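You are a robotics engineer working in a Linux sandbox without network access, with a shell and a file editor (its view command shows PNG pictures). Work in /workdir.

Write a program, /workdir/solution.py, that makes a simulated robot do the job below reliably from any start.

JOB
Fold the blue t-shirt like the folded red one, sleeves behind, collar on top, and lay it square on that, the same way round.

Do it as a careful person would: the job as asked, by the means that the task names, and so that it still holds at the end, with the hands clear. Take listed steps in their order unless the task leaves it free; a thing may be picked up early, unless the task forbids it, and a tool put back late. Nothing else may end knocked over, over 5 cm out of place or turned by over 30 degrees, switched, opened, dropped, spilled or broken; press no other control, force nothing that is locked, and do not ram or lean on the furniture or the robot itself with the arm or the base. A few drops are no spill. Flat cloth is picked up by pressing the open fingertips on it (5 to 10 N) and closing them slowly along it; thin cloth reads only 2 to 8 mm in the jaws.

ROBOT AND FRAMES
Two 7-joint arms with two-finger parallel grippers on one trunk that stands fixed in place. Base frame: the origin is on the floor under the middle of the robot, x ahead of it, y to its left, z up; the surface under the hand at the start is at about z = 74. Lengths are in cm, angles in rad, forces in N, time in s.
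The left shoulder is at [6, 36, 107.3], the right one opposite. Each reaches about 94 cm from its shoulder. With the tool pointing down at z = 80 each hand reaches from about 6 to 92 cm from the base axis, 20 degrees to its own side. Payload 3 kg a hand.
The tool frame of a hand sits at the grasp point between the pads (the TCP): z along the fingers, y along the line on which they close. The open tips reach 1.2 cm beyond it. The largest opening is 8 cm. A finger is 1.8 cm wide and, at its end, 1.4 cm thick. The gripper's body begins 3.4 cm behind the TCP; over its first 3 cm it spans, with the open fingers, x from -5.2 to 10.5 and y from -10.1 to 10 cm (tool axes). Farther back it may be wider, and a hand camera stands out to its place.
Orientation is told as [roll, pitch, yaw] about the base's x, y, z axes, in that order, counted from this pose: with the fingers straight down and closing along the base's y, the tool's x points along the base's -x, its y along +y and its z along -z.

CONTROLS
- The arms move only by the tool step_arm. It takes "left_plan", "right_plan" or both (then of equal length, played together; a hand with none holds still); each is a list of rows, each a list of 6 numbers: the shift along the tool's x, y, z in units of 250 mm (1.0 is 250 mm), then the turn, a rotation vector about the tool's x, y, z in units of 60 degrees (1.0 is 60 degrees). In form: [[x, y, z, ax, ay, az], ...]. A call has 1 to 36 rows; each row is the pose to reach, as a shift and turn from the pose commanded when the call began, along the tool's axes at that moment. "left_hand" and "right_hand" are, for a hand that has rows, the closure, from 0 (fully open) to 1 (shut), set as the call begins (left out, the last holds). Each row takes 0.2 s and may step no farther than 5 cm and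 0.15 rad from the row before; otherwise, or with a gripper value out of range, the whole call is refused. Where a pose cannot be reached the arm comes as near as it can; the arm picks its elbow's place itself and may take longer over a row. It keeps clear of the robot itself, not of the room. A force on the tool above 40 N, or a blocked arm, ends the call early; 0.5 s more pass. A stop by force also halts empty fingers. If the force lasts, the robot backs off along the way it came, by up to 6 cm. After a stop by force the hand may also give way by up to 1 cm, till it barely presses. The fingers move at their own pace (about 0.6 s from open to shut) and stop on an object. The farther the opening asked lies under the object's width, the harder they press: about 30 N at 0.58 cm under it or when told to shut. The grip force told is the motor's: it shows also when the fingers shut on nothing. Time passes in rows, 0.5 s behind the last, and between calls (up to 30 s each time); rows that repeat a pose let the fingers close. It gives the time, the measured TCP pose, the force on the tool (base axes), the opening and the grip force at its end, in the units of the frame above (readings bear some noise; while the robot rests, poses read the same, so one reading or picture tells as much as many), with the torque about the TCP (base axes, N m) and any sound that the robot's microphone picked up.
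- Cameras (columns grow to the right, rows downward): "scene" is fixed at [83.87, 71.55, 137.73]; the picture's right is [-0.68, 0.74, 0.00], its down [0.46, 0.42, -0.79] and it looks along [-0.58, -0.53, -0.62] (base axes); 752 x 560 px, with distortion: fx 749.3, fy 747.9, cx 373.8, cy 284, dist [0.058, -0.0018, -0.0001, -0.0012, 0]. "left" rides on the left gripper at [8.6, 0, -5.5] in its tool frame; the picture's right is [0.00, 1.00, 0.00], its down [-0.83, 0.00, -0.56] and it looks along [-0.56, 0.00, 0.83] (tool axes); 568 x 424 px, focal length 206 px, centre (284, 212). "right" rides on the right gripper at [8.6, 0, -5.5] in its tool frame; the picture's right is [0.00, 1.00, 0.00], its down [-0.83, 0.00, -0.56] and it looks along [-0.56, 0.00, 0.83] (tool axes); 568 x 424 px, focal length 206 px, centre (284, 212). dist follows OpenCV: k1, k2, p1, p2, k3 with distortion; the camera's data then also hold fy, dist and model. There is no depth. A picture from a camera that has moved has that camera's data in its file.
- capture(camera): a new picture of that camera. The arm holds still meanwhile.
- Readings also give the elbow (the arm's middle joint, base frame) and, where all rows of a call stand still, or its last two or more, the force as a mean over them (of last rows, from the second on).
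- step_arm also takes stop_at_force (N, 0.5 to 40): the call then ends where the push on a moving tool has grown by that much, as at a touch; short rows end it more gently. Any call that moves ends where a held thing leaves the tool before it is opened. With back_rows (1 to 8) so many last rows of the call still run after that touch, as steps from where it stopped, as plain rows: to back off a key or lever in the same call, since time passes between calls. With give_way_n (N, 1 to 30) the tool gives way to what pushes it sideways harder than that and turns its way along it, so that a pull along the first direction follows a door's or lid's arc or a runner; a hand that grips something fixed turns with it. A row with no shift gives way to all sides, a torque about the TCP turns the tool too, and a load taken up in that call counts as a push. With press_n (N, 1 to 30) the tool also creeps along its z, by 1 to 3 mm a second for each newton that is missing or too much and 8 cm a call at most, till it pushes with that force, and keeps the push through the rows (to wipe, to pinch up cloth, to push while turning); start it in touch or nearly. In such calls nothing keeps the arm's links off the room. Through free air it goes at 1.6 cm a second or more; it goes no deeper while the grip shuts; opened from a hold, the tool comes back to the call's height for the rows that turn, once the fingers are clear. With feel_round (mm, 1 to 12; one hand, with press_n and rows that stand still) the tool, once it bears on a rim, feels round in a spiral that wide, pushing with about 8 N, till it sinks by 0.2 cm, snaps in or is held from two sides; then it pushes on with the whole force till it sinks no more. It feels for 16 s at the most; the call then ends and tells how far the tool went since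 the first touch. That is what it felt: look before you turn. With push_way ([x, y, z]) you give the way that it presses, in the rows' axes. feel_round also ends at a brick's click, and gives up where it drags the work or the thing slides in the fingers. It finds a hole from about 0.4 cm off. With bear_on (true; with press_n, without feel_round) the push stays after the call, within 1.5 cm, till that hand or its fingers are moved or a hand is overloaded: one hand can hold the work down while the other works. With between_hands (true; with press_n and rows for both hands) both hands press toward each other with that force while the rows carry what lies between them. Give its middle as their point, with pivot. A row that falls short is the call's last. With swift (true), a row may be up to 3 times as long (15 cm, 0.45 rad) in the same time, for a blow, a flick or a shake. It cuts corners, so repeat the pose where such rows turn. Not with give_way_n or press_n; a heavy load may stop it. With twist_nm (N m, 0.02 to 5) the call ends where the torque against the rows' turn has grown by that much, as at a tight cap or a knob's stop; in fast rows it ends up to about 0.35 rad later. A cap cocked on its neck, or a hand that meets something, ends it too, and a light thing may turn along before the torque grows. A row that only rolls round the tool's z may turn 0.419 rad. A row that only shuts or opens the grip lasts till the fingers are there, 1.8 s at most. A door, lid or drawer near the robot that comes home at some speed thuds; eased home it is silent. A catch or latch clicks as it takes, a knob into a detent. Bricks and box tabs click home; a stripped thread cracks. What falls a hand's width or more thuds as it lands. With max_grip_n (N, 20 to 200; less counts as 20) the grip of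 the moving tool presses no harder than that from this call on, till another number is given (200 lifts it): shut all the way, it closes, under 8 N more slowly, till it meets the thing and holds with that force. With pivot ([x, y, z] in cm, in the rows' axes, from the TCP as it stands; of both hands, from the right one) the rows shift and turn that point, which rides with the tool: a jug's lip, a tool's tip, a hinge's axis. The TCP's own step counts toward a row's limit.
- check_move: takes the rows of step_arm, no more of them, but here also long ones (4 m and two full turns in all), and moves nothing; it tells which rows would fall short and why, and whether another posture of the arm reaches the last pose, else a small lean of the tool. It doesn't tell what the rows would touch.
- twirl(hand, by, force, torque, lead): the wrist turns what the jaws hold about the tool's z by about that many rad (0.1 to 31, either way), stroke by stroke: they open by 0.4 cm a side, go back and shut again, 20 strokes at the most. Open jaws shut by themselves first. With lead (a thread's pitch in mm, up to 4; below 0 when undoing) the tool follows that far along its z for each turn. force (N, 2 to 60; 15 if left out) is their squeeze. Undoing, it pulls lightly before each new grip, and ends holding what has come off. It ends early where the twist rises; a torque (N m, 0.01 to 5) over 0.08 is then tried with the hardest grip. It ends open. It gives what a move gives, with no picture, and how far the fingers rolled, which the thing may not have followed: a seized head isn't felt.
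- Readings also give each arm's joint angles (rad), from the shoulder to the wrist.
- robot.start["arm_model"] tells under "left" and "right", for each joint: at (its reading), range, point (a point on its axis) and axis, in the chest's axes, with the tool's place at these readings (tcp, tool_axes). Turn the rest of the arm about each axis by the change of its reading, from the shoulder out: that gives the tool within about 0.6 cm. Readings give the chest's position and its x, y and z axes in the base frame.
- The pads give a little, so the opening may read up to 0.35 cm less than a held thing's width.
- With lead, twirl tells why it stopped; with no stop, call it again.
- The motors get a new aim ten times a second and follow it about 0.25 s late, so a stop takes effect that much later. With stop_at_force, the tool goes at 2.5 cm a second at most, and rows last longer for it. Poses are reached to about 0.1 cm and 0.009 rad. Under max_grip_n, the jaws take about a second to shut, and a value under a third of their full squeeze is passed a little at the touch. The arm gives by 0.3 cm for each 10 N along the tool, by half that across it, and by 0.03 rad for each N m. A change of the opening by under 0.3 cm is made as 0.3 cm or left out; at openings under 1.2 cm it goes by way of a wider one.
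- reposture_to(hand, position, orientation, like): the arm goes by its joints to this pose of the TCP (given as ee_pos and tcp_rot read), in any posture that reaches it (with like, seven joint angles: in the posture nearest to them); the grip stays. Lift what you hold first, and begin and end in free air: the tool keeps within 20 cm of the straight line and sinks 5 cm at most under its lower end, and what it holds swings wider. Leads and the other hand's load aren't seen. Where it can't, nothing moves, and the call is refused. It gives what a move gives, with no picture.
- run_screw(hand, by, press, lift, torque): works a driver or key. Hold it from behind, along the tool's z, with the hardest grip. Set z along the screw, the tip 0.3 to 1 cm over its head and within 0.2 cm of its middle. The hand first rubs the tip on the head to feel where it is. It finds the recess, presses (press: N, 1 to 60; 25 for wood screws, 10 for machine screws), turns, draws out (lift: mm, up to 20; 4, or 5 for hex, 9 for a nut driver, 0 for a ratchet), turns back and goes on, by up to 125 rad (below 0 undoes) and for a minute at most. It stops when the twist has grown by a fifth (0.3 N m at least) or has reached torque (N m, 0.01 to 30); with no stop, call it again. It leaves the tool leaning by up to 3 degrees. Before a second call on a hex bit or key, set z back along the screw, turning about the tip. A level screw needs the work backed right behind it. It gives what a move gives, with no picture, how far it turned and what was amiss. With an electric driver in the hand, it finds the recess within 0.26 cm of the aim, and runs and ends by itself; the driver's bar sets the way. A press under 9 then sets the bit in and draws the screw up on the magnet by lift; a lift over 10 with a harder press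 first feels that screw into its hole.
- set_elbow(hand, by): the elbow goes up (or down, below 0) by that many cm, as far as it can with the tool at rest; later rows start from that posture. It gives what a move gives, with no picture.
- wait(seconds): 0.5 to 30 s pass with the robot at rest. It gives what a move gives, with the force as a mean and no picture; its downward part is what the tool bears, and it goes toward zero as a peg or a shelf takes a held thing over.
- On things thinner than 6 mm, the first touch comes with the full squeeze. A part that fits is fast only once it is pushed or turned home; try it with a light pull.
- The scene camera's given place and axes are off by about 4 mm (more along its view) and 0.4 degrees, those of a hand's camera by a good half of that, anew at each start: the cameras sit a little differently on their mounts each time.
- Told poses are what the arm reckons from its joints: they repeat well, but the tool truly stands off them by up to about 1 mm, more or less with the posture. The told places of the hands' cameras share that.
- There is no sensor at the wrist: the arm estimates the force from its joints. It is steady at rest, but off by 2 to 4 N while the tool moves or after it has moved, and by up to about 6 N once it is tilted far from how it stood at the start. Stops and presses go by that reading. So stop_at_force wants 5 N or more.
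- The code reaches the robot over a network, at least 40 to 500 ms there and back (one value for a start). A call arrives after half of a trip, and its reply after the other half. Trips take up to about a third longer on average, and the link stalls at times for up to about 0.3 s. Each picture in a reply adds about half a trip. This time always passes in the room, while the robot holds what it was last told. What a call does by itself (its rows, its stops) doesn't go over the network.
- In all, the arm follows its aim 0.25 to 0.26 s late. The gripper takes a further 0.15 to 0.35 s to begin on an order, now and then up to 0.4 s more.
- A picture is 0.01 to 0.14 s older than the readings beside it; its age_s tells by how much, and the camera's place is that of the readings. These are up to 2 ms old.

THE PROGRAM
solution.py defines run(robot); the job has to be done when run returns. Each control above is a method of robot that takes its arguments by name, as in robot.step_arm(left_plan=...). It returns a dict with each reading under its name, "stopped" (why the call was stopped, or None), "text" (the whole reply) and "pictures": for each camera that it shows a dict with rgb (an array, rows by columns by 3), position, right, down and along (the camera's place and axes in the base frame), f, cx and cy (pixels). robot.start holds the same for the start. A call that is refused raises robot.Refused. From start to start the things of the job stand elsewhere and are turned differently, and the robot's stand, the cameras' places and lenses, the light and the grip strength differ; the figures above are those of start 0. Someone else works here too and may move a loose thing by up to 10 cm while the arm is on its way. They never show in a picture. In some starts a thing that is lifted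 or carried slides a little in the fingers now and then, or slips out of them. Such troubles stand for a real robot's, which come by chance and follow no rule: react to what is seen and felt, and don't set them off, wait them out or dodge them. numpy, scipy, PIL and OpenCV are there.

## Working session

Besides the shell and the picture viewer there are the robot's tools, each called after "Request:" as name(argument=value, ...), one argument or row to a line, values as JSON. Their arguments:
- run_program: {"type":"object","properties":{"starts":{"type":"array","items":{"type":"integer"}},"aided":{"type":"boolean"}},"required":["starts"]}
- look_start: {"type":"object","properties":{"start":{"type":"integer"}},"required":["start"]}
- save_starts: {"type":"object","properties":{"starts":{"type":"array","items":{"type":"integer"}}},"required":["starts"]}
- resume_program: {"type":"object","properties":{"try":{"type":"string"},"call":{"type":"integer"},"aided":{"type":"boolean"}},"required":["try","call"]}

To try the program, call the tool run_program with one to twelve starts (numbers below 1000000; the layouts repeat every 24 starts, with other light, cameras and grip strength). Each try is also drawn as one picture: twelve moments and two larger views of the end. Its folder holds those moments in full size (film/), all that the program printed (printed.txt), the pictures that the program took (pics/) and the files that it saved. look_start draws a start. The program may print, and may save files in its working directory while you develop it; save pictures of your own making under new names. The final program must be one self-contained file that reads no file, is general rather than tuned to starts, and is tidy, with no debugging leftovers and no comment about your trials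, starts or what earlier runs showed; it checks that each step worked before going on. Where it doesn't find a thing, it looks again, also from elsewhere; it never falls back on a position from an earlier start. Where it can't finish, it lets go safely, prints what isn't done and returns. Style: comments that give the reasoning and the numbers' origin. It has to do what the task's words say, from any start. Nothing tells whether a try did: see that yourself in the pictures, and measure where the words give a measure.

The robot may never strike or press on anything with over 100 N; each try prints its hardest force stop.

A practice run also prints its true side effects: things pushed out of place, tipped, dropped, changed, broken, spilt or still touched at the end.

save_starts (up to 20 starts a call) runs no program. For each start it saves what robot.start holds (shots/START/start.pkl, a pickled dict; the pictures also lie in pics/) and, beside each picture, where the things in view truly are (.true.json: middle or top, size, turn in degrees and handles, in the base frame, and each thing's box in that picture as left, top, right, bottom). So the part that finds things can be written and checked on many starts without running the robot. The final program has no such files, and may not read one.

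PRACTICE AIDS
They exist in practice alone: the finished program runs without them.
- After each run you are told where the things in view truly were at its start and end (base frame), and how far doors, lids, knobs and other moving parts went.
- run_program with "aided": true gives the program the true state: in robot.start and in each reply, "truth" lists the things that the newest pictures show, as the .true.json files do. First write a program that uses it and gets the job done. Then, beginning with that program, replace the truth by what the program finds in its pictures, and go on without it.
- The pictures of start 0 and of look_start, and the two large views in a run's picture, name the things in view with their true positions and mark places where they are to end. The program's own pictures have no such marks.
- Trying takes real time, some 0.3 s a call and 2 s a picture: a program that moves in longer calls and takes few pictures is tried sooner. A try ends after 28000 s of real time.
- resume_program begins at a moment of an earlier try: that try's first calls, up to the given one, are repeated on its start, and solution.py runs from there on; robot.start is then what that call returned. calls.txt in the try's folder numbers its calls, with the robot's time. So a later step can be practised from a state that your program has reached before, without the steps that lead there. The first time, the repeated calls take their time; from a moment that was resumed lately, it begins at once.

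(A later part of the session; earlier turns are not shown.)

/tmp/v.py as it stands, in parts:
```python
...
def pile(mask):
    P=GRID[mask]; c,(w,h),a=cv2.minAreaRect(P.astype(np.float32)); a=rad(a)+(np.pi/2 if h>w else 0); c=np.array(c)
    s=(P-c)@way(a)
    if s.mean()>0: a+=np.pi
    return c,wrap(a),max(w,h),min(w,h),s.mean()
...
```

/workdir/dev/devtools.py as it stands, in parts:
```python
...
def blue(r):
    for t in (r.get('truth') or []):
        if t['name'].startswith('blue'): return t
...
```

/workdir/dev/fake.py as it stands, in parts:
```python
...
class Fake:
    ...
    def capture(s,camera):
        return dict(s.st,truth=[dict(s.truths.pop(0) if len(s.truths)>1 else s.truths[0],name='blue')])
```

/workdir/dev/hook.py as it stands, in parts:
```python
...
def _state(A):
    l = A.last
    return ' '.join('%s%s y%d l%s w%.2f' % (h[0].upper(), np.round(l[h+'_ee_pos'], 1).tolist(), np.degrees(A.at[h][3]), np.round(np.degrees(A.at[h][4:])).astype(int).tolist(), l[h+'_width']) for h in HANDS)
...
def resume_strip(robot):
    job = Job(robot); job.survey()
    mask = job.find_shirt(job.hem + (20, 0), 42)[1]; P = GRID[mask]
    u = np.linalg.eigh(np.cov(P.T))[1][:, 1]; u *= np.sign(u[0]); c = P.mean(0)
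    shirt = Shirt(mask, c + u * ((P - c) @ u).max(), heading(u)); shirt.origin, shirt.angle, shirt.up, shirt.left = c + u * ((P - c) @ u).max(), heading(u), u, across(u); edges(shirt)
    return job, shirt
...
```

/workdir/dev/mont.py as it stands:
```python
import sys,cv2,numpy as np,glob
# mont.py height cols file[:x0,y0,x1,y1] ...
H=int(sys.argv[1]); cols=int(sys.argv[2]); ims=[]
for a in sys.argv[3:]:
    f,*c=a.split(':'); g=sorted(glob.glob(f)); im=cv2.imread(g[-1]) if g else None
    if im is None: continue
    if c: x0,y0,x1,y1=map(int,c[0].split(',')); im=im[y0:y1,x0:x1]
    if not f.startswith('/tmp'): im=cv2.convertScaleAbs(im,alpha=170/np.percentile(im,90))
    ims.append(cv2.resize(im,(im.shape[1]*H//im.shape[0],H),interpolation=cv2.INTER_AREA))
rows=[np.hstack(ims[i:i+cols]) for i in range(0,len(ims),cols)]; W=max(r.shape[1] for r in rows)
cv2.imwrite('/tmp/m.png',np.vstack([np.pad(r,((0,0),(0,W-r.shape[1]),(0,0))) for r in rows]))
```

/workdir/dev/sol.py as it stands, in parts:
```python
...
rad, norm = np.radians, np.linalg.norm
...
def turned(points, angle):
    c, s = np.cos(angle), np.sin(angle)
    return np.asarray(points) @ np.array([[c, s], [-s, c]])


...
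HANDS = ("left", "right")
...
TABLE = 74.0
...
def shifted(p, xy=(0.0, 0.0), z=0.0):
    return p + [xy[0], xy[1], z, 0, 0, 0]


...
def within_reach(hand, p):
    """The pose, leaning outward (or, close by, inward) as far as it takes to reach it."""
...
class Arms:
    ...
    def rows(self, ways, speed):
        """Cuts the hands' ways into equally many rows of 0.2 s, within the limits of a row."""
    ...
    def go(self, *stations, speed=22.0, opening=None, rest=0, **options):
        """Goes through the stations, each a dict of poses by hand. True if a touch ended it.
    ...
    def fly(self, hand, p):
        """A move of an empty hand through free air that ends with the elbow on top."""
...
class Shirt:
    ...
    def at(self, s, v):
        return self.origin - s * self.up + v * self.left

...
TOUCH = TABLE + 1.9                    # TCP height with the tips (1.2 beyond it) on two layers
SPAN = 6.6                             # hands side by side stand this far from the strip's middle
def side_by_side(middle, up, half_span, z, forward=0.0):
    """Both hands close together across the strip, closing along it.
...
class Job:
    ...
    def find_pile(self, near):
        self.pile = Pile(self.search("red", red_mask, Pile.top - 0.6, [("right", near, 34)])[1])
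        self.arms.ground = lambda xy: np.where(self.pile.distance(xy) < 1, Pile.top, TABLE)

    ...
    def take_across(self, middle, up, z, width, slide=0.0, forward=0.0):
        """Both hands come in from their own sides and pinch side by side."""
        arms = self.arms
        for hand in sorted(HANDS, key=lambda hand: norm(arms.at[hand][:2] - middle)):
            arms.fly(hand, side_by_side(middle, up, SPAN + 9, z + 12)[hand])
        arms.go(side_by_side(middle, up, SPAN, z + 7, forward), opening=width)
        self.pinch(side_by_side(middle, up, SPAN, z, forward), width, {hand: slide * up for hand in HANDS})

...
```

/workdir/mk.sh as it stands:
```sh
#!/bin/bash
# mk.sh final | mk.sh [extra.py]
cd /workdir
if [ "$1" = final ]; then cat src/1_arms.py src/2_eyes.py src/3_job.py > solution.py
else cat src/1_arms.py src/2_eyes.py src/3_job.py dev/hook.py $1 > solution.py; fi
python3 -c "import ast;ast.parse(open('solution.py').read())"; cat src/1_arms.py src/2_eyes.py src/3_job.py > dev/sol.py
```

```bash
cd /workdir && cat dev/hook.py dev/x1.py dev/sheet.py dev/side.py /tmp/f.py; cat dev/layouts.json | head -c 3000
```

```text
# ---- dev hook
import sys, pickle, traceback
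sys.path.insert(0, '/workdir/dev')
from devtools import log, blue, startno
_n = [0]
def _state(A):
    l = A.last
    return ' '.join('%s%s y%d l%s w%.2f' % (h[0].upper(), np.round(l[h+'_ee_pos'], 1).tolist(), np.degrees(A.at[h][3]), np.round(np.degrees(A.at[h][4:])).astype(int).tolist(), l[h+'_width']) for h in HANDS)
def _look(self, hand, centre, distance, yaw=0.0):
    if not self.arms.holds(OTHER[hand]): self.arms.park(OTHER[hand])
    self.arms.fly(hand, camera_pose(hand, centre, distance, yaw))
    r = self.robot.capture(camera=hand); p = r['pictures'][hand]; _n[0] += 1
    pickle.dump(dict(p, truth=r.get('truth'), centre=list(centre)), open('p%d.pkl' % _n[0], 'wb'))
    t = blue(r)
    log('p%d' % _n[0], hand, 't', self.arms.last['clock'], *([] if not t else ['top', t['top_z'], 'own', np.array(t['own_corners']), 'neck', np.array(t['neck'])]))
    return p
Job.look = _look
def _wrap(name, after=None):
    f = getattr(Job, name)
    def g(self, *a, **k):
        if not after: log(name)
        r = f(self, *a, **k)
        if after: log('  ', name, *after(self, r))
        return r
    setattr(Job, name, g)
for _m in [m for m in vars(Job) if m.startswith('lay_by') or m in ('fold_under', 'stack', 'clear_hands', 'fetch')]: _wrap(_m)
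_wrap('pinch', lambda s, r: [_state(s.arms)])
_wrap('hang', lambda s, r: [r])
_wrap('survey', lambda s, r: [s.edge, s.wall, s.pile.middle, np.degrees(s.pile.angle), s.pile.length, s.pile.width, 'hem', s.hem])
def describe(s):
    log('   fit', s.origin, np.degrees(s.angle), 'area', area(s.mask), 'stray', s.stray, 'hem/col/sides/sh', np.array([s.shows('hem'), s.shows('collar')] + [s.shows(p, k) for p in ('side', 'shoulder') for k in (1, -1)]))
_find = Shirt.find.__func__
def _f(cls, mask):
    s = _find(cls, mask); describe(s); return s
Shirt.find = classmethod(_f)
_init = Setback.__init__
def _si(self, why):
    _init(self, why); log('SETBACK', why[:200], [f.name for f in traceback.extract_stack()[-7:-1] if f.name != 'g'])
Setback.__init__ = _si
def edges(s):
    log('   L', s.edge(1, 4, 41)[::4], 'R', s.edge(-1, 4, 41)[::4], 'origin', s.origin, np.degrees(s.angle), 'end', s.own(s.ring)[:, 0].max())
def guarded(f):
    def run(robot):
        try: f(robot)
        except Exception: log('CRASH', traceback.format_exc()[-700:])
    return run
run = guarded(run)
def side_view(job, name, u=-22, v=-14):
    eye = np.array([*(job.pile.middle + u * job.pile.up + v * job.pile.left), 92]); d = np.array([*job.pile.middle, 78]) - eye
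    yaw = heading(d); lean = np.arctan2(norm(d[:2]), -d[2]) - rad(20)
    p = pose((0, 0), 0, yaw, lean * way(yaw)); p[:3] = eye - axes(p) @ CAMERA
    job.arms.fly('right', p); cv2.imwrite(name + '.png', job.robot.capture(camera='right')['pictures']['right']['rgb'][..., ::-1])
def result(job):
    pic = job.look('right', job.pile.middle, 32); m = blue_mask(pic, 79.5); P = turned(GRID[m] - job.pile.middle, -job.pile.angle)
    log('  RESULT u', P[:, 0].min(), P[:, 0].max(), 'v', P[:, 1].min(), P[:, 1].max(), 'area', area(m))
    t = blue(job.robot.capture(camera='right'))
    if t:
        f = lambda q: np.c_[turned(np.atleast_2d(q)[:, :2] - job.pile.middle, -job.pile.angle), np.atleast_2d(q)[:, 2]]
        log('  truth corners', f(t['corners']), 'own', f(t['own_corners']), 'neck', f(t['neck']), 'top', t['top_z'])
def resume_strip(robot):
    job = Job(robot); job.survey()
    mask = job.find_shirt(job.hem + (20, 0), 42)[1]; P = GRID[mask]
    u = np.linalg.eigh(np.cov(P.T))[1][:, 1]; u *= np.sign(u[0]); c = P.mean(0)
    shirt = Shirt(mask, c + u * ((P - c) @ u).max(), heading(u)); shirt.origin, shirt.angle, shirt.up, shirt.left = c + u * ((P - c) @ u).max(), heading(u), u, across(u); edges(shirt)
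    return job, shirt
def scene(job, name):
    cv2.imwrite(name + '.png', job.robot.capture(camera='scene')['pictures']['scene']['rgb'][..., ::-1])
@guarded
def run(robot):
    job = Job(robot)
    near = job.survey()
    shirt = job.spread(near); log('FLAT', job.arms.last['clock']); edges(shirt)
    for side in (-1, 1):
        shirt = job.fold_under(shirt, side, 0.0); edges(shirt)
import sys,glob,pickle,re; sys.path.insert(0,'/workdir/dev')
from vis import *
def sheet(run,names,S=5,half=32,cols=4,z=74.6,out='/tmp/a.png',only=None):
    ims=[]
    for d in sorted(glob.glob(f'/workdir/runs/{run}_*'),key=lambda d:int(re.search(r'start(\d+)',d).group(1))):
        n=re.search(r'start(\d+)',d).group(1)
        if only and int(n) not in only: continue
        for name in names:
            try: p=pickle.load(open(f'{d}/{name}.pkl','rb'))
            except Exception: ims.append(np.zeros((int(2*half*S),)*2+(3,),np.uint8)); continue
            t=[t for t in p.get('truth') or [] if t['name'].startswith('blue')]
            c=t[0]['centre'] if t else p.get('centre',[55,20])
            c=np.round(c); kw=dict(x0=c[0]-half,x1=c[0]+half,y0=c[1]-half,y1=c[1]+half,s=S)
            im=ortho(p,z,**kw); g=170/np.percentile(im[im.sum(2)>0],80) if im.any() else 1
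            im=grid(np.clip(im*g,0,255).astype(np.uint8),**kw)
            if t:
                for k,P in enumerate(t[0]['own_corners']+[t[0]['neck']]):
                    q=(int((kw['y1']-P[1])*S),int((kw['x1']-P[0])*S)); cv2.circle(im,q,2,(255,0,0),-1); cv2.putText(im,'0123n'[k],q,0,.45,(255,0,0),1)
            cv2.putText(im,f'{n} {name}',(40,im.shape[0]-6),0,.6,(255,255,255),2)
            ims.append(im)
    while len(ims)%cols: ims.append(np.zeros_like(ims[0]))
    cv2.imwrite(out,np.vstack([np.hstack(ims[i:i+cols]) for i in range(0,len(ims),cols)])[...,::-1])
if __name__=='__main__':
    sheet(sys.argv[1],sys.argv[2].split(','),**eval('dict(%s)'%(sys.argv[3] if len(sys.argv)>3 else '')))
import sys,glob,cv2,numpy as np
a=cv2.imread('/tmp/a.png'); d=sorted(glob.glob('/workdir/runs/%s_*'%sys.argv[1]))[0]
w=cv2.imread(d+'/w0.png')
if w is not None:
    w=cv2.resize(w[::-1,::-1][200:,130:430],None,fx=2,fy=2)[:a.shape[0]]; w=np.vstack([w,np.zeros((a.shape[0]-w.shape[0],w.shape[1],3),np.uint8)]); cv2.imwrite('/tmp/a.png',np.hstack([a,w]))
import sys,glob,pickle,json; sys.path.insert(0,'/workdir/dev')
from sol import *
def seam(picture, origin, up, z, depths):
    t = rad(np.arange(-70, 71, 5)); best=[]
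    for depth in depths:
      sc=[]
      for shift in np.arange(-1.5,1.6,.3):
        r = np.array([-.6,0,.6])[:,None]
        s = depth-5.9+(5.9+r)*np.cos(t); v = shift+(5.75+r)*np.sin(t)
        g = origin - s[...,None]*up + v[...,None]*across(up)
        L = np.log(plan_view(picture,z,g)[0].sum(2)+10); d=(L[0]+L[2])/2-L[1]
        sc.append(np.mean(np.clip(d,-.15,.15)))
      best.append(max(sc))
    return np.array(best)
ds=np.arange(5.4,8.6,.2)
for f in sorted(glob.glob('/workdir/runs/010_*/a3.pkl'))+['/workdir/runs/029_start2/p15.pkl','/workdir/runs/029_start5/p7.pkl']:
    p=pickle.load(open(f,'rb')); s=Shirt.find(blue_mask(p,74.5)); o=s.at(*s.tips().mean(0))
    a=seam(p,o,s.up,74.8,ds); b=seam(p,o,s.up,74.8,ds+8)
    g=np.array([[s.at(42.5-d+k,v) for v in np.arange(-12,12,.5)] for d in np.arange(0,2.5,.1) for k in (-.6,0,.6)]); L=np.log(plan_view(p,74.8,g)[0].sum(2)+10).reshape(-1,3,g.shape[1]); 
    print(f[14:],'arc %.3f at %.1f  plain %.3f'%(a.max(),ds[a.argmax()],b.max()))
for f in sorted(glob.glob('/workdir/runs/028_*/s3.pkl')):
    p=pickle.load(open(f,'rb')); P=Pile(red_mask(p,77.6)); o=P.middle+P.up*P.length/2
    a=seam(p,o,P.up,78,ds); b=seam(p,o,P.up,78,ds+6); print('%.3f@%.1f/%.3f'%(a.max(),ds[a.argmax()],b.max()),end=' ')
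[{"edge": 30, "wall": 84, "pile": [63.0, -2.3, 77.1], "yaw": 27.0, "blue": [57.7, 33.6, 76.8]}, {"edge": 30, "wall": 64, "pile": [63.4, -27.6, 77.1], "yaw": -13.0, "blue": [60.5, 14.6, 76.8]}, {"edge": 30, "wall": 64, "pile": [65.1, -17.5, 77.1], "yaw": -29.0, "blue": [61.5, 13.4, 76.8]}, {"edge": 40, "wall": 54, "pile": [58.6, -35.4, 77.1], "yaw": -19.0, "blue": [63.0, 0.7, 76.8]}, {"edge": 40, "wall": 54, "pile": [60.8, -30.1, 77.1], "yaw": 22.0, "blue": [68.9, -3.3, 76.8]}, {"edge": 40, "wall": 59, "pile": [73.7, -31.2, 77.1], "yaw": 2.0, "blue": [69.5, 9.6, 76.8]}, {"edge": 30, "wall": 54, "pile": [59.9, -25.6, 77.1], "yaw": -1.0, "blue": [60.2, 5.6, 76.8]}, {"edge": 40, "wall": 54, "pile": [65.9, -38.1, 77.1], "yaw": 2.0, "blue": [66.7, -0.3, 76.8]}, {"edge": 45, "wall": 69, "pile": [63.1, -24.1, 77.1], "yaw": 15.0, "blue": [68.9, 18.3, 76.8]}, {"edge": 40, "wall": 54, "pile": [68.3, -34.3, 77.1], "yaw": 26.0, "blue": [65.0, 3.7, 76.8]}, {"edge": 35, "wall": 59, "pile": [53.5, -25.6, 77.1], "yaw": 27.0, "blue": [66.2, 1.9, 76.8]}, {"edge": 40, "wall": 54, "pile": [64.7, -31.8, 77.1], "yaw": -26.0, "blue": [64.8, 3.3, 76.8]}, {"edge": 40, "wall": 54, "pile": [74.7, -28.1, 77.1], "yaw": -23.0, "blue": [66.1, -3.4, 76.8]}, {"edge": 35, "wall": 54, "pile": [57.7, -33.5, 77.1], "yaw": 31.0, "blue": [68.0, 6.3, 76.8]}, {"edge": 40, "wall": 54, "pile": [74.1, -27.8, 77.1], "yaw": 8.0, "blue": [63.8, 2.0, 76.8]}, {"edge": 35, "wall": 59, "pile": [55.9, -23.1, 77.1], "yaw": 26.0, "blue": [66.2, 9.2, 76.8]}, {"edge": 35, "wall": 59, "pile": [61.4, -25.4, 77.1], "yaw": -1.0, "blue": [56.6, 3.8, 76.8]}, {"edge": 30, "wall": 54, "pile": [57.1, -27.9, 77.1], "yaw": 0.0, "blue": [56.9, -2.7, 76.8]}, {"edge": 40, "wall": 54, "pile": [71.6, -36.1, 77.1], "yaw": -13.0, "blue": [68.0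, 3.1, 76.8]}, {"edge": 30, "wall": 54, "pile": [49.9, -36.1, 77.1], "yaw": 11.0, "blue": [60.0, -2.8, 76.8]}, {"edge": 40, "wall": 54, "pile": [74.9, -25.9, 77.1], "yaw": -4.0, "blue": [67.3, 4.5, 76.8]}, {"edge": 35, "wall": 59, "pile": [69.5, -20.1, 77.1], "yaw": -20.0, "blue": [64.7, 4.1, 76.8]}, {"edge": 35, "wall": 54, "pile": [50.1, -32.8, 77.1], "yaw": 1.0, "blue": [61.9, -2.4, 76.8]}, {"edge": 45, "wall": 59, "pile": [78.7, -26.4, 77.1], "yaw": 3.0, "blue": [72.4, 11.4, 76.8]}]
```

View /workdir/start0/pics/000_scene.png

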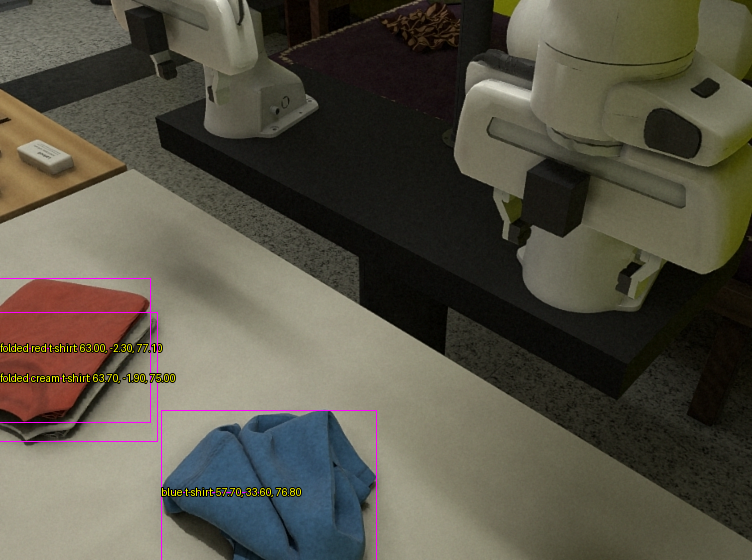

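```bash
cd /workdir && cat dev/x2.py dev/chain.py dev/devtools.py; ls runs | tail -8; cat runs/031_start5/log.txt; cat runs/030_start5/log.txt; cat runs/031_start5/printed.txt | tail -20; cat start0/pics/000_scene.true.json
```

```text
@guarded
def run(robot):
    job, shirt = resume_strip(robot); arms=job.arms; pile=job.pile
    middle = shirt.at(23, 0)
    job.take_across(middle, shirt.up, TOUCH + 0.3, 5.0)
    arms.go(side_by_side(middle, shirt.up, SPAN + 0.3, TABLE + 29), speed=14)
    u=way(0); S=lambda x,z,f=20:side_by_side(np.array([x,8]),u,SPAN+.3,TABLE+z,f)
    for name,start,path in (('step',54,[S(68,29)]),('run',44,[S(58,29),S(72,29)])):
        arms.go(S(start,29),speed=12,rest=8); t=blue(robot.capture(camera='scene')); t0=robot.wait(seconds=.5)['clock']; log(name,'rest',np.array(t['neck']),np.array(t['own_corners'])[:,0],t0)
        arms.go(*path,speed=74); log('  end',arms.last['clock']-t0,np.array(arms.last['left_ee_pos']),np.array(arms.last['right_ee_pos']), (blue(arms.last) or {}).get('neck'))
        for k in range(8):
            r=robot.capture(camera='scene'); t=blue(r); log('   ',r['pictures']['scene'].get('age_s'),np.array(t['neck']),np.array(t['own_corners'])[:,0])
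    def station(a,z,f): return {h:within_reach(h,p) for h,p in side_by_side(pile.middle+a*pile.up,pile.up,SPAN+.3,pile.top+z,f).items()}
    arms.go(station(1,27,35),speed=14,rest=5)
    arms.go(*[station(*k) for k in ((1,23,35),(-3,19,30),(-9,14,25),(-14,8.5,18),(-17.5,4.5,12),(-19,2.5,5))],speed=14)
    arms.go(*[station(*k) for k in ((-15,2.3,20),(-8,2.3,25))],speed=8)
    arms.go(station(-9.3,3,18),speed=8)
    arms.go(*[{hand: shifted(arms.at[hand], -back * u + SIDE[hand] * apart * across(u), z) for hand in HANDS}
                  for back, apart, z in ((0, 0, 0), (0, 0, 0), (1.5, 0, 0), (3, 0, 0.5), (4, 1, 3), (4, 3, 7), (4, 9, 11))], opening=5)
    result(job); side_view(job,'w0')
import numpy as np
def sim(pts,par,T,ground=True,L=22.7,N=10,mu=.7,dt=.003,every=1):
    # pts: B x K x 2 ; par: B x 6 (delay,t1,t2,c1,c2,bend)
    B,K,_=pts.shape; delay,t1,t2,c1,c2,kb=[par[:,i] for i in range(6)]
    x=np.zeros((B,N+1,2)); x[:,:,0]=pts[:,:1,0]; x[:,:,1]=pts[:,:1,1]-np.arange(N+1)*L/N; v=np.zeros_like(x)
    f=pts[:,0].copy(); g=f.copy(); out=[]; b=np.arange(B)
    for k in range(int(T/dt)):
        t=np.clip((k*dt-delay)/.2,0,K-1.0001); i=t.astype(int); aim=pts[b,i]+(t-i)[:,None]*(pts[b,i+1]-pts[b,i])
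        f+=(aim-f)*(dt/t1)[:,None]; g+=(f-g)*(dt/t2)[:,None]
        d=np.gradient(x,axis=1); d/=np.linalg.norm(d,axis=2)[...,None]; n=np.stack([-d[...,1],d[...,0]],-1); vn=(v*n).sum(2)
        v[...,1]-=981*dt; v-=dt*n*(vn*(c1[:,None]+c2[:,None]*abs(vn)/100))[...,None]
        cu=x[:,2:]+x[:,:-2]-2*x[:,1:-1]; a=cu*(kb*dt)[:,None,None]; v[:,1:-1]+=2*a; v[:,2:]-=a; v[:,:-2]-=a
        p=x+v*dt; p[:,0]=g
        for it in range(4):
            for s in (0,1):
                e=p[:,s+1::2]-p[:,s:-1:2]; c=e*(1-L/N/np.linalg.norm(e,axis=2))[...,None]; w=np.full((1,e.shape[1],1),.5)
                if s==0: w[0,0]=0
                p[:,s:-1:2]+=w*c; p[:,s+1::2]-=(1-w)*c
        if ground:
            pen=np.maximum(.5-p[...,1],0); p[...,1]+=pen; sl=p[...,0]-x[...,0]; p[...,0]-=np.sign(sl)*np.minimum(abs(sl),mu*pen)
        v=(p-x)/dt; x=p
        if k%every==0: out.append(x.copy())
    return np.array(out)
def cem(cost,m,s,lo,hi,n=160,it=12,seed=0):
    r=np.random.default_rng(seed); m=np.array(m,float); s=np.array(s,float)
    for _ in range(it):
        X=np.clip(m+s*r.normal(size=(n,len(m))),lo,hi); c=cost(X); e=X[np.argsort(c)[:n//8]]; m=e.mean(0); s=e.std(0)*1.1+1e-4
    return m,np.sort(c)[0]
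if __name__=='__main__':
    D=[([54,68],.7,.115,np.array([69.4,67.4,67.9,71.3,73.4,72.5,70,68.8,69.8])-2.8),([44,58,72],.9,.125,np.array([77.8,70.8,71.4,75.6,78,76.7,73.9,72.8,74])-3.1)]
    def cost(X,pr=False):
        c=0
        for xs,t0,d,y in D:
            pts=np.tile(np.c_[xs,np.zeros(len(xs))],(len(X),1,1)); o=sim(pts,X,2.1,False)[:,:,-1,0]
            i=((t0+d*np.arange(9))[None]+X[:,6:7])/.003; q=o[i.astype(int),np.arange(len(X))[:,None]]; c=c+((q-y)**2).sum(1)
            if pr: print(q.round(1),y,'peak',o.max()-xs[-1],o.argmax()*.003)
        return c
    for seed in (0,1,2):
        m,c=cem(cost,[.08,.1,.08,1,3,300,0],[.05,.05,.05,1,3,300,.03],[0,.01,.01,0,0,0,-.05],[.25,.3,.3,8,30,3000,.08],seed=seed); print(m.round(3).tolist(),c); cost(m[None],True)
import json,os,re,builtins,pickle,time,numpy as np
def startno(): return int(re.search(r'start(\d+)',os.getcwd()).group(1))
def layout(): return json.load(open('/workdir/dev/layouts.json'))[startno()%24]
def log(*a):
    with open('log.txt','a') as f: builtins.print(*[np.round(x,1).tolist() if isinstance(x,np.ndarray) else (round(float(x),2) if isinstance(x,(float,np.floating)) else x) for x in a],file=f)
def info(A,tag):
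    l=A.last
    log(tag,'t=%.1f'%l['clock'],*['%s p%s f%s w%.2f e%s'%(h[0].upper(),np.round(l[h+'_ee_pos'],1).tolist(),l[h+'_ft_force'],l[h+'_width'],np.round(l[h+'_elbow']).astype(int).tolist()) for h in('left','right')])
def blue(r):
    for t in (r.get('truth') or []):
        if t['name'].startswith('blue'): return t
def snap(robot,c,name):
    r=robot.capture(camera=c); p=r['pictures'][c]
    pickle.dump(dict(p,truth=r.get('truth')),open(f'{name}.pkl','wb'))
    return blue(r)
def heapframe(t):
    c=np.array(t['centre'][:2]); d=np.array(t['own_corners'][2])-t['own_corners'][3]; a=np.arctan2(d[1],d[0])-np.arctan2(12.7,-5.2)
    R=np.array([[np.cos(a),-np.sin(a)],[np.sin(a),np.cos(a)]])
    return (lambda x,y: c+R@[x,y]),a
028_start3
028_start7
028_start8
029_start2
029_start5
030_start5
031_start5
032_start5
p1 left t 151.7 top 77.1 own [[44.5, 25.0, 74.2], [44.8, 14.8, 74.2], [76.9, 20.4, 74.1], [76.5, 14.0, 75.1]] neck [86.1, 15.5, 75.0]
p2 right t 158.0 top 77.1 own [[44.5, 25.0, 74.2], [44.8, 14.8, 74.2], [76.9, 20.4, 74.1], [76.5, 14.0, 75.1]] neck [86.1, 15.5, 75.0]
   survey 39.25 58.75 [73.8, -31.2] 3.18 22.47 18.62 hem [44.5, 17.0]
p3 left t 164.6 top 77.1 own [[44.5, 25.0, 74.2], [44.8, 14.8, 74.2], [76.9, 20.4, 74.1], [76.5, 14.0, 75.1]] neck [86.1, 15.5, 75.0]
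   L [9.0, 9.1, 9.2, 9.1, 9.3, 9.4, 9.4, 9.4, 9.0, 9.8] R [8.6, 8.7, 8.9, 9.0, 8.9, 9.3, 9.4, 9.5, 9.8, 9.5] origin [86.4, 14.9] -5.45 end 43.5
   pinch L[64.2, 23.5, 75.9] y-95 l[-2, -22] w0.65 R[62.9, 10.7, 76.0] y84 l[2, 22] w0.71
SETBACK stopped in row 16 (left hand): the arm was blocked (forearm on something outside); the commanded pose is now the measured one ['_run_module_as_main', '_run_code', '<module>', 'run', 'run', 'go']
CRASH Traceback (most recent call last):
  File "solution.py", line 883, in run
    try: f(robot)
         ~^^^^^^^
  File "solution.py", line 917, in run
    arms.go(S(12,23,0),S(7,19,0),S(0,14,5),S(-5,8.5,12),S(-8,4.5,16),S(-9.5,3,18),speed=14,rest=1); scene(job,'s2')
    ~~~~~~~^^^^^^^^^^^^^^^^^^^^^^^^^^^^^^^^^^^^^^^^^^^^^^^^^^^^^^^^^^^^^^^^^^^^^^^^^^^^^^^^^^^^^^^
  File "solution.py", line 221, in go
    raise Setback(why or "an arm fell short")
<run_path>.Setback: stopped in row 16 (left hand): the arm was blocked (forearm on something outside); the commanded pose is now the measured one

p1 left t 151.7 top 77.1 own [[44.5, 25.0, 74.2], [44.8, 14.8, 74.2], [76.9, 20.4, 74.1], [76.5, 14.0, 75.1]] neck [86.1, 15.5, 75.0]
p2 right t 158.1 top 77.1 own [[44.5, 25.0, 74.2], [44.8, 14.8, 74.2], [76.9, 20.4, 74.1], [76.5, 14.0, 75.1]] neck [86.1, 15.5, 75.0]
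   survey 39.25 58.75 [73.8, -31.2] 3.09 22.48 18.64 hem [44.5, 17.0]
p3 left t 164.6 top 77.1 own [[44.5, 25.0, 74.2], [44.8, 14.8, 74.2], [76.9, 20.4, 74.1], [76.5, 14.0, 75.1]] neck [86.1, 15.5, 75.0]
   L [9.7, 10.2, 10.8, 11.2, 12.2, 12.8, 13.2, 13.7, 14.1, 15.2] R [8.0, 7.9, 7.5, 7.0, 6.4, 6.0, 5.5, 5.1, 5.0, 4.3] origin [86.4, 14.9] 2.39 end 43.81
stack
p4 right t 171.2 top 77.1 own [[44.5, 25.0, 74.2], [44.8, 14.8, 74.2], [76.9, 20.4, 74.1], [76.5, 14.0, 75.1]] neck [86.1, 15.5, 75.0]
   pinch L[63.3, 23.2, 75.9] y-87 l[1, -22] w0.65 R[63.8, 10.5, 76.0] y92 l[-1, 22] w0.70
turn 2.25
p5 right t 207.9 top 83.2 own [[79.5, -24.6, 78.7], [77.6, -35.8, 78.4], [75.1, -31.3, 78.9], [76.4, -30.2, 78.3]] neck [82.2, -32.2, 78.5]
  RESULT u -10.8 9.37 v -12.13 10.2 area 390.25
  truth corners [[-10.1, 10.2, 80.5], [-11.1, -8.6, 80.0], [8.2, -10.4, 77.7], [9.7, 8.4, 79.5]] own [[6.0, 6.2, 78.7], [3.5, -4.8, 78.4], [1.3, -0.2, 78.9], [2.6, 0.8, 78.3]] neck [[8.3, -1.5, 78.5]] top 83.2cat: start0/pics/000_scene.true.json: No such file or directory
```

```bash
cd /workdir && cat > dev/x3.py <<'E'
def tr(job,tag):
    r=job.robot.capture(camera='right'); t=blue(r); pile=job.pile
    f = lambda q: np.c_[turned(np.atleast_2d(q)[:, :2] - pile.middle, -pile.angle), np.atleast_2d(q)[:, 2]-pile.top]
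    red=[x for x in r.get('truth') or [] if 'red' in x['name']]
    if t: log(tag,'hem',f(t['own_corners'])[:2],'neck',f(t['neck']),'box u',f(t['corners'])[:,0],'top',t['top_z'],'red',[x.get('centre') for x in red])
    else: log(tag,'no truth')
@guarded
def run(robot):
    job, shirt = resume_strip(robot); arms=job.arms; pile=job.pile
    middle = shirt.at(23, 0)
    job.take_across(middle, shirt.up, TOUCH + 0.3, 5.0)
    arms.go(side_by_side(middle, shirt.up, SPAN + 0.3, TABLE + 31), speed=14)
    def station(along, height, forward, most=58):
        while True:
            poses = side_by_side(pile.middle + along * pile.up, pile.up, SPAN + 0.3, pile.top + height, forward)
            poses = {hand: within_reach(hand, p) for hand, p in poses.items()}
            if max(norm(p[4:]) for p in poses.values()) < rad(most): return along, poses
            along -= 0.25
    turn,far=station(10,19,35); log('turn',turn)
    def S(u,z): return {h:shifted(p,u*pile.up,z-19) for h,p in far.items()}
    C={'high2':[(-14,27),(0,27),(0,27),(0,23),(-1,12),(-4,8)],
       'run':[(-28,27),(-14,27),(0,27),(0,27),(0,23),(-1,12),(-4,8)],
       'run3':[(-28,27),(-14,27),(0,27),(0,27),(-.5,13),(-4,8)],
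       'dip':[(-26.3,28.4),(-11.8,25.8),(0,17.5),(0,31.4),(-0.4,16.7),(-4,8)],
       'rise':[(-27,24),(-13,22),(0,24),(0,31),(-0.4,16.7),(-4,8)]}
    for name,path in C.items():
        arms.go(S(*path[0]),speed=16,rest=6); t0=arms.last['clock']
        arms.go(*[S(*p) for p in path[1:]],speed=74.5); log(name,'dt',arms.last['clock']-t0,len(path)-1,_state(arms))
        robot.wait(seconds=.5); tr(job,'  ')
        cv2.imwrite(name+'.png',robot.capture(camera='right')['pictures']['right']['rgb'][...,::-1])
        arms.go(S(-2,29),speed=16,rest=2)
    tr(job,'hang')
E
./mk.sh dev/x3.py
```

```text
(no output)
```

Request:
resume_program(
  try="029_start5",
  call=66,
  aided=true,
)

```text
start 5: the program ran to its end; ended at 240 s after 47 calls; force stops 0; side effects: wash tee is still touched; picture: runs/033_start5/film.png
truly, at the start (base frame, cm): blue t-shirt middle [69.5, 9.6, 76.8], its own corners (two of the hem, then the upper outer ends) [[65.8, 6.0, 74.2], [67.0, 12.0, 74.2], [62.9, 13.4, 75.0], [72.0, 3.1, 74.1]], the middle of its top edge [75.0, 12.4, 75.5], 20% lying open; folded red t-shirt middle [73.7, -31.2, 77.1], turned -88.0 degrees; folded cream t-shirt middle [74.7, -30.7, 75.0], turned -90.0 degrees
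truly, at the end (base frame, cm): blue t-shirt middle [75.9, -31.2, 97.5], its own corners (two of the hem, then the upper outer ends) [[73.8, -29.2, 88.5], [75.7, -35.2, 88.4], [75.6, -31.3, 89.9], [74.5, -29.8, 91.8]], the middle of its top edge [76.7, -29.9, 86.4], 10% lying open; folded red t-shirt middle [73.7, -31.2, 77.1], turned -88.0 degrees; folded cream t-shirt middle [74.7, -30.7, 75.0], turned -90.0 degrees
```

```bash
cd /workdir && tail -n +5 runs/033_start5/log.txt; cd runs/033_start5; python3 ../../dev/mont.py 300 3 high2.png run.png run3.png dip.png rise.png
```

```text
   L [9.0, 9.2, 9.2, 9.1, 9.3, 9.4, 9.5, 9.4, 8.9, 9.6] R [8.8, 8.7, 8.8, 9.0, 9.0, 9.3, 9.4, 9.5, 9.8, 9.5] origin [86.4, 14.9] -5.43 end 43.49
   pinch L[64.2, 23.5, 75.9] y-95 l[-2, -22] w0.63 R[63.0, 10.7, 76.0] y84 l[2, 22] w0.68
turn 2.25
high2 dt 3.2 5 L[71.6, -24.5, 86.1] y-86 l[47, -30] w0.59 R[72.5, -38.2, 85.9] y93 l[34, 24] w0.63
   hem [[1.4, 2.6, 0.1], [1.7, -4.7, 0.1]] neck [[2.8, -0.2, 0.1]] box u [-1.3, -2.0, 7.9, 10.2] top 87.1 red [[73.7, -31.2, 77.1]]
run dt 3.2 6 L[71.7, -24.4, 86.2] y-86 l[47, -30] w0.53 R[72.4, -38.2, 85.8] y93 l[34, 24] w0.63
   hem [[-1.8, 2.8, 0.1], [-0.7, -4.6, 0.1]] neck [[2.8, 1.5, 0.1]] box u [-3.0, 5.1, 9.0, -1.2] top 87.1 red [[73.7, -31.2, 77.1]]
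run3 dt 2.9 5 L[71.6, -24.5, 86.1] y-86 l[47, -30] w0.51 R[72.4, -38.2, 85.8] y93 l[34, 24] w0.63
   hem [[-1.7, 2.5, 0.1], [-1.4, -5.1, 0.1]] neck [[3.2, 1.9, 0.1]] box u [-3.0, 5.5, 9.0, -1.2] top 87.2 red [[73.7, -31.2, 77.1]]
dip dt 3.5 5 L[71.7, -24.3, 86.0] y-86 l[47, -30] w0.49 R[72.4, -38.1, 85.8] y93 l[34, 24] w0.63
   hem [[1.5, 2.7, 0.1], [2.7, -4.5, 0.2]] neck [[5.0, 1.4, 0.1]] box u [-1.1, -2.1, 9.2, 10.9] top 86.9 red [[73.7, -31.2, 77.1]]
rise dt 2.8 5 L[71.6, -24.4, 86.1] y-86 l[47, -30] w0.48 R[72.4, -38.0, 85.9] y93 l[34, 24] w0.63
   hem [[9.2, 4.2, 0.5], [9.0, -5.6, 0.8]] neck [[13.7, 0.8, -4.0]] box u [-1.8, -2.1, 11.6, 12.3] top 87.1 red [[73.7, -31.2, 77.1]]
hang hem [[0.3, 2.1, 10.3], [1.9, -4.0, 10.2]] neck [[3.2, 1.2, 8.2]] box u [-0.1, 5.5, 7.8, 0.9] top 108.0 red [[73.7, -31.2, 77.1]]
```

View /tmp/m.png

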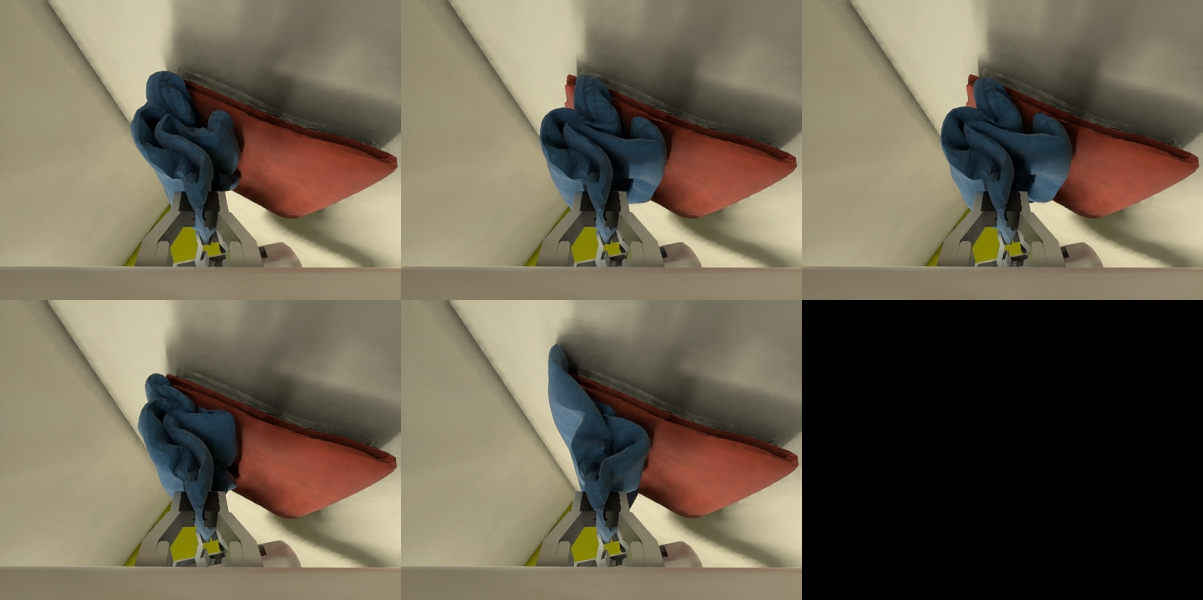

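```bash
cd /workdir && tail -n 42 runs/033_start5/calls.txt | cut -c1-220; cat runs/032_start5/log.txt | tail -26 | cut -c1-200; cat dev/fake.py | head -40
```

```text
72 158.1 s capture
73 161.4 s reposture_to
74 164.6 s reposture_to
75 164.7 s capture
76 168.6 s reposture_to
77 171.2 s reposture_to
78 172.6 s step_arm
79 173.7 s step_arm
80 175.1 s step_arm
81 181.5 s step_arm
82 184.3 s step_arm
83 189.3 s step_arm
84 192.5 s step_arm
85 193.6 s wait
86 193.7 s capture
87 193.8 s capture
88 197.0 s step_arm
89 200.6 s step_arm
90 203.8 s step_arm
91 204.9 s wait
92 205.0 s capture
93 205.1 s capture
94 207.5 s step_arm
95 211.1 s step_arm
96 214.0 s step_arm
97 215.1 s wait
98 215.2 s capture
99 215.3 s capture
100 217.7 s step_arm
101 221.1 s step_arm
102 224.6 s step_arm
103 225.6 s wait
104 225.7 s capture
105 225.8 s capture
106 229.1 s step_arm
107 232.5 s step_arm
108 235.3 s step_arm
109 236.4 s wait
110 236.5 s capture
111 236.6 s capture
112 239.8 s step_arm
113 239.9 s capture
p3 left t 164.6 top 77.1 own [[44.5, 25.0, 74.2], [44.8, 14.8, 74.2], [76.9, 20.4, 74.1], [76.5, 14.0, 75.1]] neck [86.1, 15.5, 75.0]
   L [9.0, 9.2, 9.1, 9.1, 9.3, 9.4, 9.5, 9.4, 8.9, 9.6] R [8.7, 8.7, 8.9, 9.0, 9.1, 9.3, 9.4, 9.5, 9.7, 9.5] origin [86.4, 14.9] -5.49 end 43.49
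   pinch L[64.2, 23.4, 76.0] y-95 l[-2, -22] w0.65 R[62.9, 10.7, 76.0] y84 l[2, 22] w0.66
step rest [57.7, 7.9, 81.7] [54.6, 54.9, 55.2, 54.2] 188.7
  end 1.8 [68.0, 14.8, 102.9] [68.1, 1.1, 102.8] [69.4, 8.1, 81.4]
    0.04 [67.4, 8.0, 81.6] [66.1, 66.4, 67.0, 66.5]
    0.03 [67.9, 8.0, 81.5] [66.5, 66.5, 67.1, 66.8]
    0.03 [71.3, 8.2, 81.6] [68.9, 69.0, 69.7, 68.4]
    0.05 [73.4, 8.4, 81.9] [70.2, 70.4, 71.3, 69.6]
    0.04 [72.5, 8.3, 81.7] [69.4, 69.9, 70.6, 69.2]
    0.03 [70.0, 8.1, 81.5] [67.8, 68.3, 69.0, 67.8]
    0.03 [68.8, 8.1, 81.5] [67.2, 67.3, 67.8, 67.2]
    0.05 [69.8, 8.1, 81.4] [68.1, 68.0, 68.6, 67.9]
run rest [47.3, 8.1, 81.6] [44.7, 45.1, 45.7, 44.5] 196.9
  end 1.2 [71.9, 14.8, 103.1] [71.9, 1.2, 103.0] [77.8, 8.2, 82.2]
    0.04 [70.8, 8.0, 81.5] [69.7, 69.5, 70.5, 70.6]
    0.03 [71.4, 8.0, 81.6] [70.3, 70.3, 70.9, 70.8]
    0.03 [75.6, 8.1, 81.6] [73.1, 73.2, 74.0, 72.7]
    0.03 [78.0, 8.3, 82.0] [74.2, 74.8, 75.7, 74.1]
    0.04 [76.7, 8.2, 81.7] [73.4, 74.0, 74.9, 73.5]
    0.03 [73.9, 8.0, 81.4] [72.1, 72.1, 72.9, 72.0]
    0.05 [72.8, 8.0, 81.5] [71.3, 71.1, 71.8, 71.3]
    0.05 [74.0, 8.0, 81.4] [72.1, 72.0, 72.8, 71.9]
p4 right t 221.8 top 80.7 own [[74.9, -25.7, 78.6], [76.3, -36.7, 78.6], [76.6, -32.9, 78.3], [74.2, -30.1, 78.8]] neck [81.0, -30.3, 78.3]
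  RESULT u -12.94 8.24 v -11.13 10.87 area 386.69
  truth corners [[-12.8, 9.7, 78.3], [-12.7, -9.3, 76.9], [5.3, -11.7, 76.8], [5.5, 11.0, 78.3]] own [[1.4, 5.4, 78.6], [2.2, -5.6, 78.6], [2.7, -1.9, 78.3], [0.5, 1.1, 78.8]] neck [[7.3, 0.5, 78.3]] 
# A kinematic stand-in that only checks the rows' limits and logs the path.
import numpy as np,pickle,json,sys,os
from scipy.spatial.transform import Rotation as Rot
DOWN=np.diag([-1.,1,-1])
class Fake:
    class Refused(Exception): pass
    def __init__(s,n,truths):
        s.start=pickle.load(open(f'/workdir/shots/{n}/start.pkl','rb')); s.start['truth']=json.load(open(f'/workdir/shots/{n}/pics/000_left.true.json'))['things']
        s.st={k:v for k,v in s.start.items()}; s.truths=truths
    def step_arm(s,**k):
        n=0
        for h in('left','right'):
            if h+'_plan' in k:
                rows=np.array(k[h+'_plan']); n=len(rows); assert 1<=n<=36
                m=3 if k.get('swift') else 1; prev=np.zeros(6)
                for r in rows:
                    assert np.linalg.norm(r[:3]-prev[:3])*25<=5*m+1e-6
                    assert (Rot.from_rotvec(prev[3:]*np.pi/3).inv()*Rot.from_rotvec(r[3:]*np.pi/3)).magnitude()<=.15*m+1e-6
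                    prev=r
                if 'stop_at_force' in k: prev=prev*.2
                R=Rot.from_euler('xyz',s.st[h+'_tcp_rot']).as_matrix()@DOWN
                s.st[h+'_ee_pos']=(np.array(s.st[h+'_ee_pos'])+R@prev[:3]*25).tolist()
                s.st[h+'_tcp_rot']=Rot.from_matrix(R@Rot.from_rotvec(prev[3:]*np.pi/3).as_matrix()@DOWN).as_euler('xyz').tolist()
            if h+'_hand' in k: s.st[h+'_width']=max(.4,8*(1-k[h+'_hand']))
        s.st['clock']+=.2*n+.7; s.st['stopped']='as was asked' if 'stop_at_force' in k else None
        return dict(s.st)
    def capture(s,camera):
        return dict(s.st,truth=[dict(s.truths.pop(0) if len(s.truths)>1 else s.truths[0],name='blue')])
```

```bash
cd /workdir && cat > dev/x4.py <<'E'
import time
@guarded
def run(robot):
    job = Job(robot); arms=job.arms; job.edge,job.wall=39,59
    job.find_pile(np.array([73.7,-31.2])); pile=job.pile
    def station(along, height, forward, most=58):
        while True:
            poses = side_by_side(pile.middle + along * pile.up, pile.up, SPAN + 0.3, pile.top + height, forward)
            poses = {hand: within_reach(hand, p) for hand, p in poses.items()}
            if max(norm(p[4:]) for p in poses.values()) < rad(most): return along, poses
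            along -= 0.25
    turn,far=station(10,19,35); log('turn',turn)
    def S(u,z,hands=HANDS): return {h:shifted(far[h],u*pile.up,z-19) for h in hands}
    arms.fly('right',shifted(S(-14,27)['right'],(0,-8))); arms.fly('left',S(-14,27)['left']); arms.go(S(-14,27))
    J=lambda:np.array([arms.last[h+'_joint angles'] for h in HANDS])
    for a,b in (((-14,27),(0,27)),((-17,27),(-3,27)),((-28,27),(-14,27)),((0,31),(0,17)),((-3,31),(-3,17)),((-7,27),(0,27)),((-1,17),(-5,6))):
        arms.go(S(*a),speed=74); q=J(); t0=arms.last['clock']
        arms.go(S(*b),speed=74); d=J()-q; t1=arms.last['clock']
        c=time.process_time(); n=len(arms.rows({h:[S(*p)[h] for p in (a,b)*3] for h in HANDS},74)['left']); c=time.process_time()-c
        arms.go(*[S(*p) for p in (a,b)*3],speed=74); t2=arms.last['clock']
        log(a,b,'one %.2f six %.2f rows %d cpu %.2f'%(t1-t0,t2-t1,n,c),np.round(d,2).tolist(),'qL',np.round(J()[0],2).tolist())
E
./mk.sh dev/x4.py
```

```text
(no output)
```

Request:
resume_program(
  try="029_start5",
  call=66,
  aided=true,
)

```text
start 5: the program ran to its end; ended at 199 s after 22 calls; force stops 1, the hardest at 42 N; side effects: none; picture: runs/034_start5/film.png
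truly, at the start (base frame, cm): blue t-shirt middle [69.5, 9.6, 76.8], its own corners (two of the hem, then the upper outer ends) [[65.8, 6.0, 74.2], [67.0, 12.0, 74.2], [62.9, 13.4, 75.0], [72.0, 3.1, 74.1]], the middle of its top edge [75.0, 12.4, 75.5], 20% lying open; folded red t-shirt middle [73.7, -31.2, 77.1], turned -88.0 degrees; folded cream t-shirt middle [74.7, -30.7, 75.0], turned -90.0 degrees
truly, at the end (base frame, cm): blue t-shirt middle [66.4, 17.1, 74.8], its own corners (two of the hem, then the upper outer ends) [[44.5, 25.0, 74.2], [44.8, 14.8, 74.2], [76.9, 20.4, 74.1], [76.5, 14.0, 75.1]], the middle of its top edge [86.1, 15.5, 75.0], 54% lying open; folded red t-shirt middle [73.7, -31.2, 77.1], turned -88.0 degrees; folded cream t-shirt middle [74.7, -30.7, 75.0], turned -90.0 degrees
```

```bash
cd /workdir && cat runs/034_start5/log.txt
```

```text
p1 right t 156.8 top 77.1 own [[44.5, 25.0, 74.2], [44.8, 14.8, 74.2], [76.9, 20.4, 74.1], [76.5, 14.0, 75.1]] neck [86.1, 15.5, 75.0]
turn 2.25
(-14, 27) (0, 27) one 2.00 six 5.20 rows 6 cpu 0.00 [[-0.44, 0.32, 0.33, -0.67, 0.08, 0.24, -0.26], [-0.12, 0.5, 0.03, -0.52, 0.23, 0.27, 0.0]] qL [0.87, 1.05, -0.3, 0.92, 0.06, 0.23, -0.71]
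(-17, 27) (-3, 27) one 1.30 six 3.40 rows 6 cpu 0.00 [[-0.45, 0.24, 0.31, -0.56, 0.13, 0.2, -0.29], [-0.02, 0.5, -0.04, -0.5, 0.26, 0.27, -0.05]] qL [0.98, 0.95, -0.38, 1.13, 0.11, 0.15, -0.71]
(-28, 27) (-14, 27) one 0.90 six 2.60 rows 6 cpu 0.00 [[-0.5, 0.09, 0.34, -0.37, 0.29, 0.07, -0.45], [0.34, 0.49, -0.24, -0.46, 0.36, 0.1, -0.21]] qL [1.62, 0.98, -0.97, 1.47, 1.17, 0.18, -1.31]
(0, 31) (0, 17) one 2.00 six 4.50 rows 6 cpu 0.01 [[-0.15, 0.34, 0.25, -0.26, 0.04, -0.5, -0.09], [-0.11, 0.21, 0.14, 0.03, 0.34, -0.07, -0.31]] qL [0.92, 1.43, -0.42, 0.69, 0.58, -0.19, -1.02]
SETBACK stopped in row 5 (left hand): the force on the tool passed its limit at 42 N (the readings are from after the stop); the commanded pose is now the measured one ['_run_module_as_main', '_run_code', '<module>', 'run', 'run', 'go']
CRASH Traceback (most recent call last):
  File "solution.py", line 883, in run
    try: f(robot)
         ~^^^^^^^
  File "solution.py", line 926, in run
    arms.go(*[S(*p) for p in (a,b)*3],speed=74); t2=arms.last['clock']
    ~~~~~~~^^^^^^^^^^^^^^^^^^^^^^^^^^^^^^^^^^^^
  File "solution.py", line 221, in go
    raise Setback(why or "an arm fell short")
<run_path>.Setback: stopped in row 5 (left hand): the force on the tool passed its limit at 42 N (the readings are from after the stop); the commanded pose is now the measured one
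```

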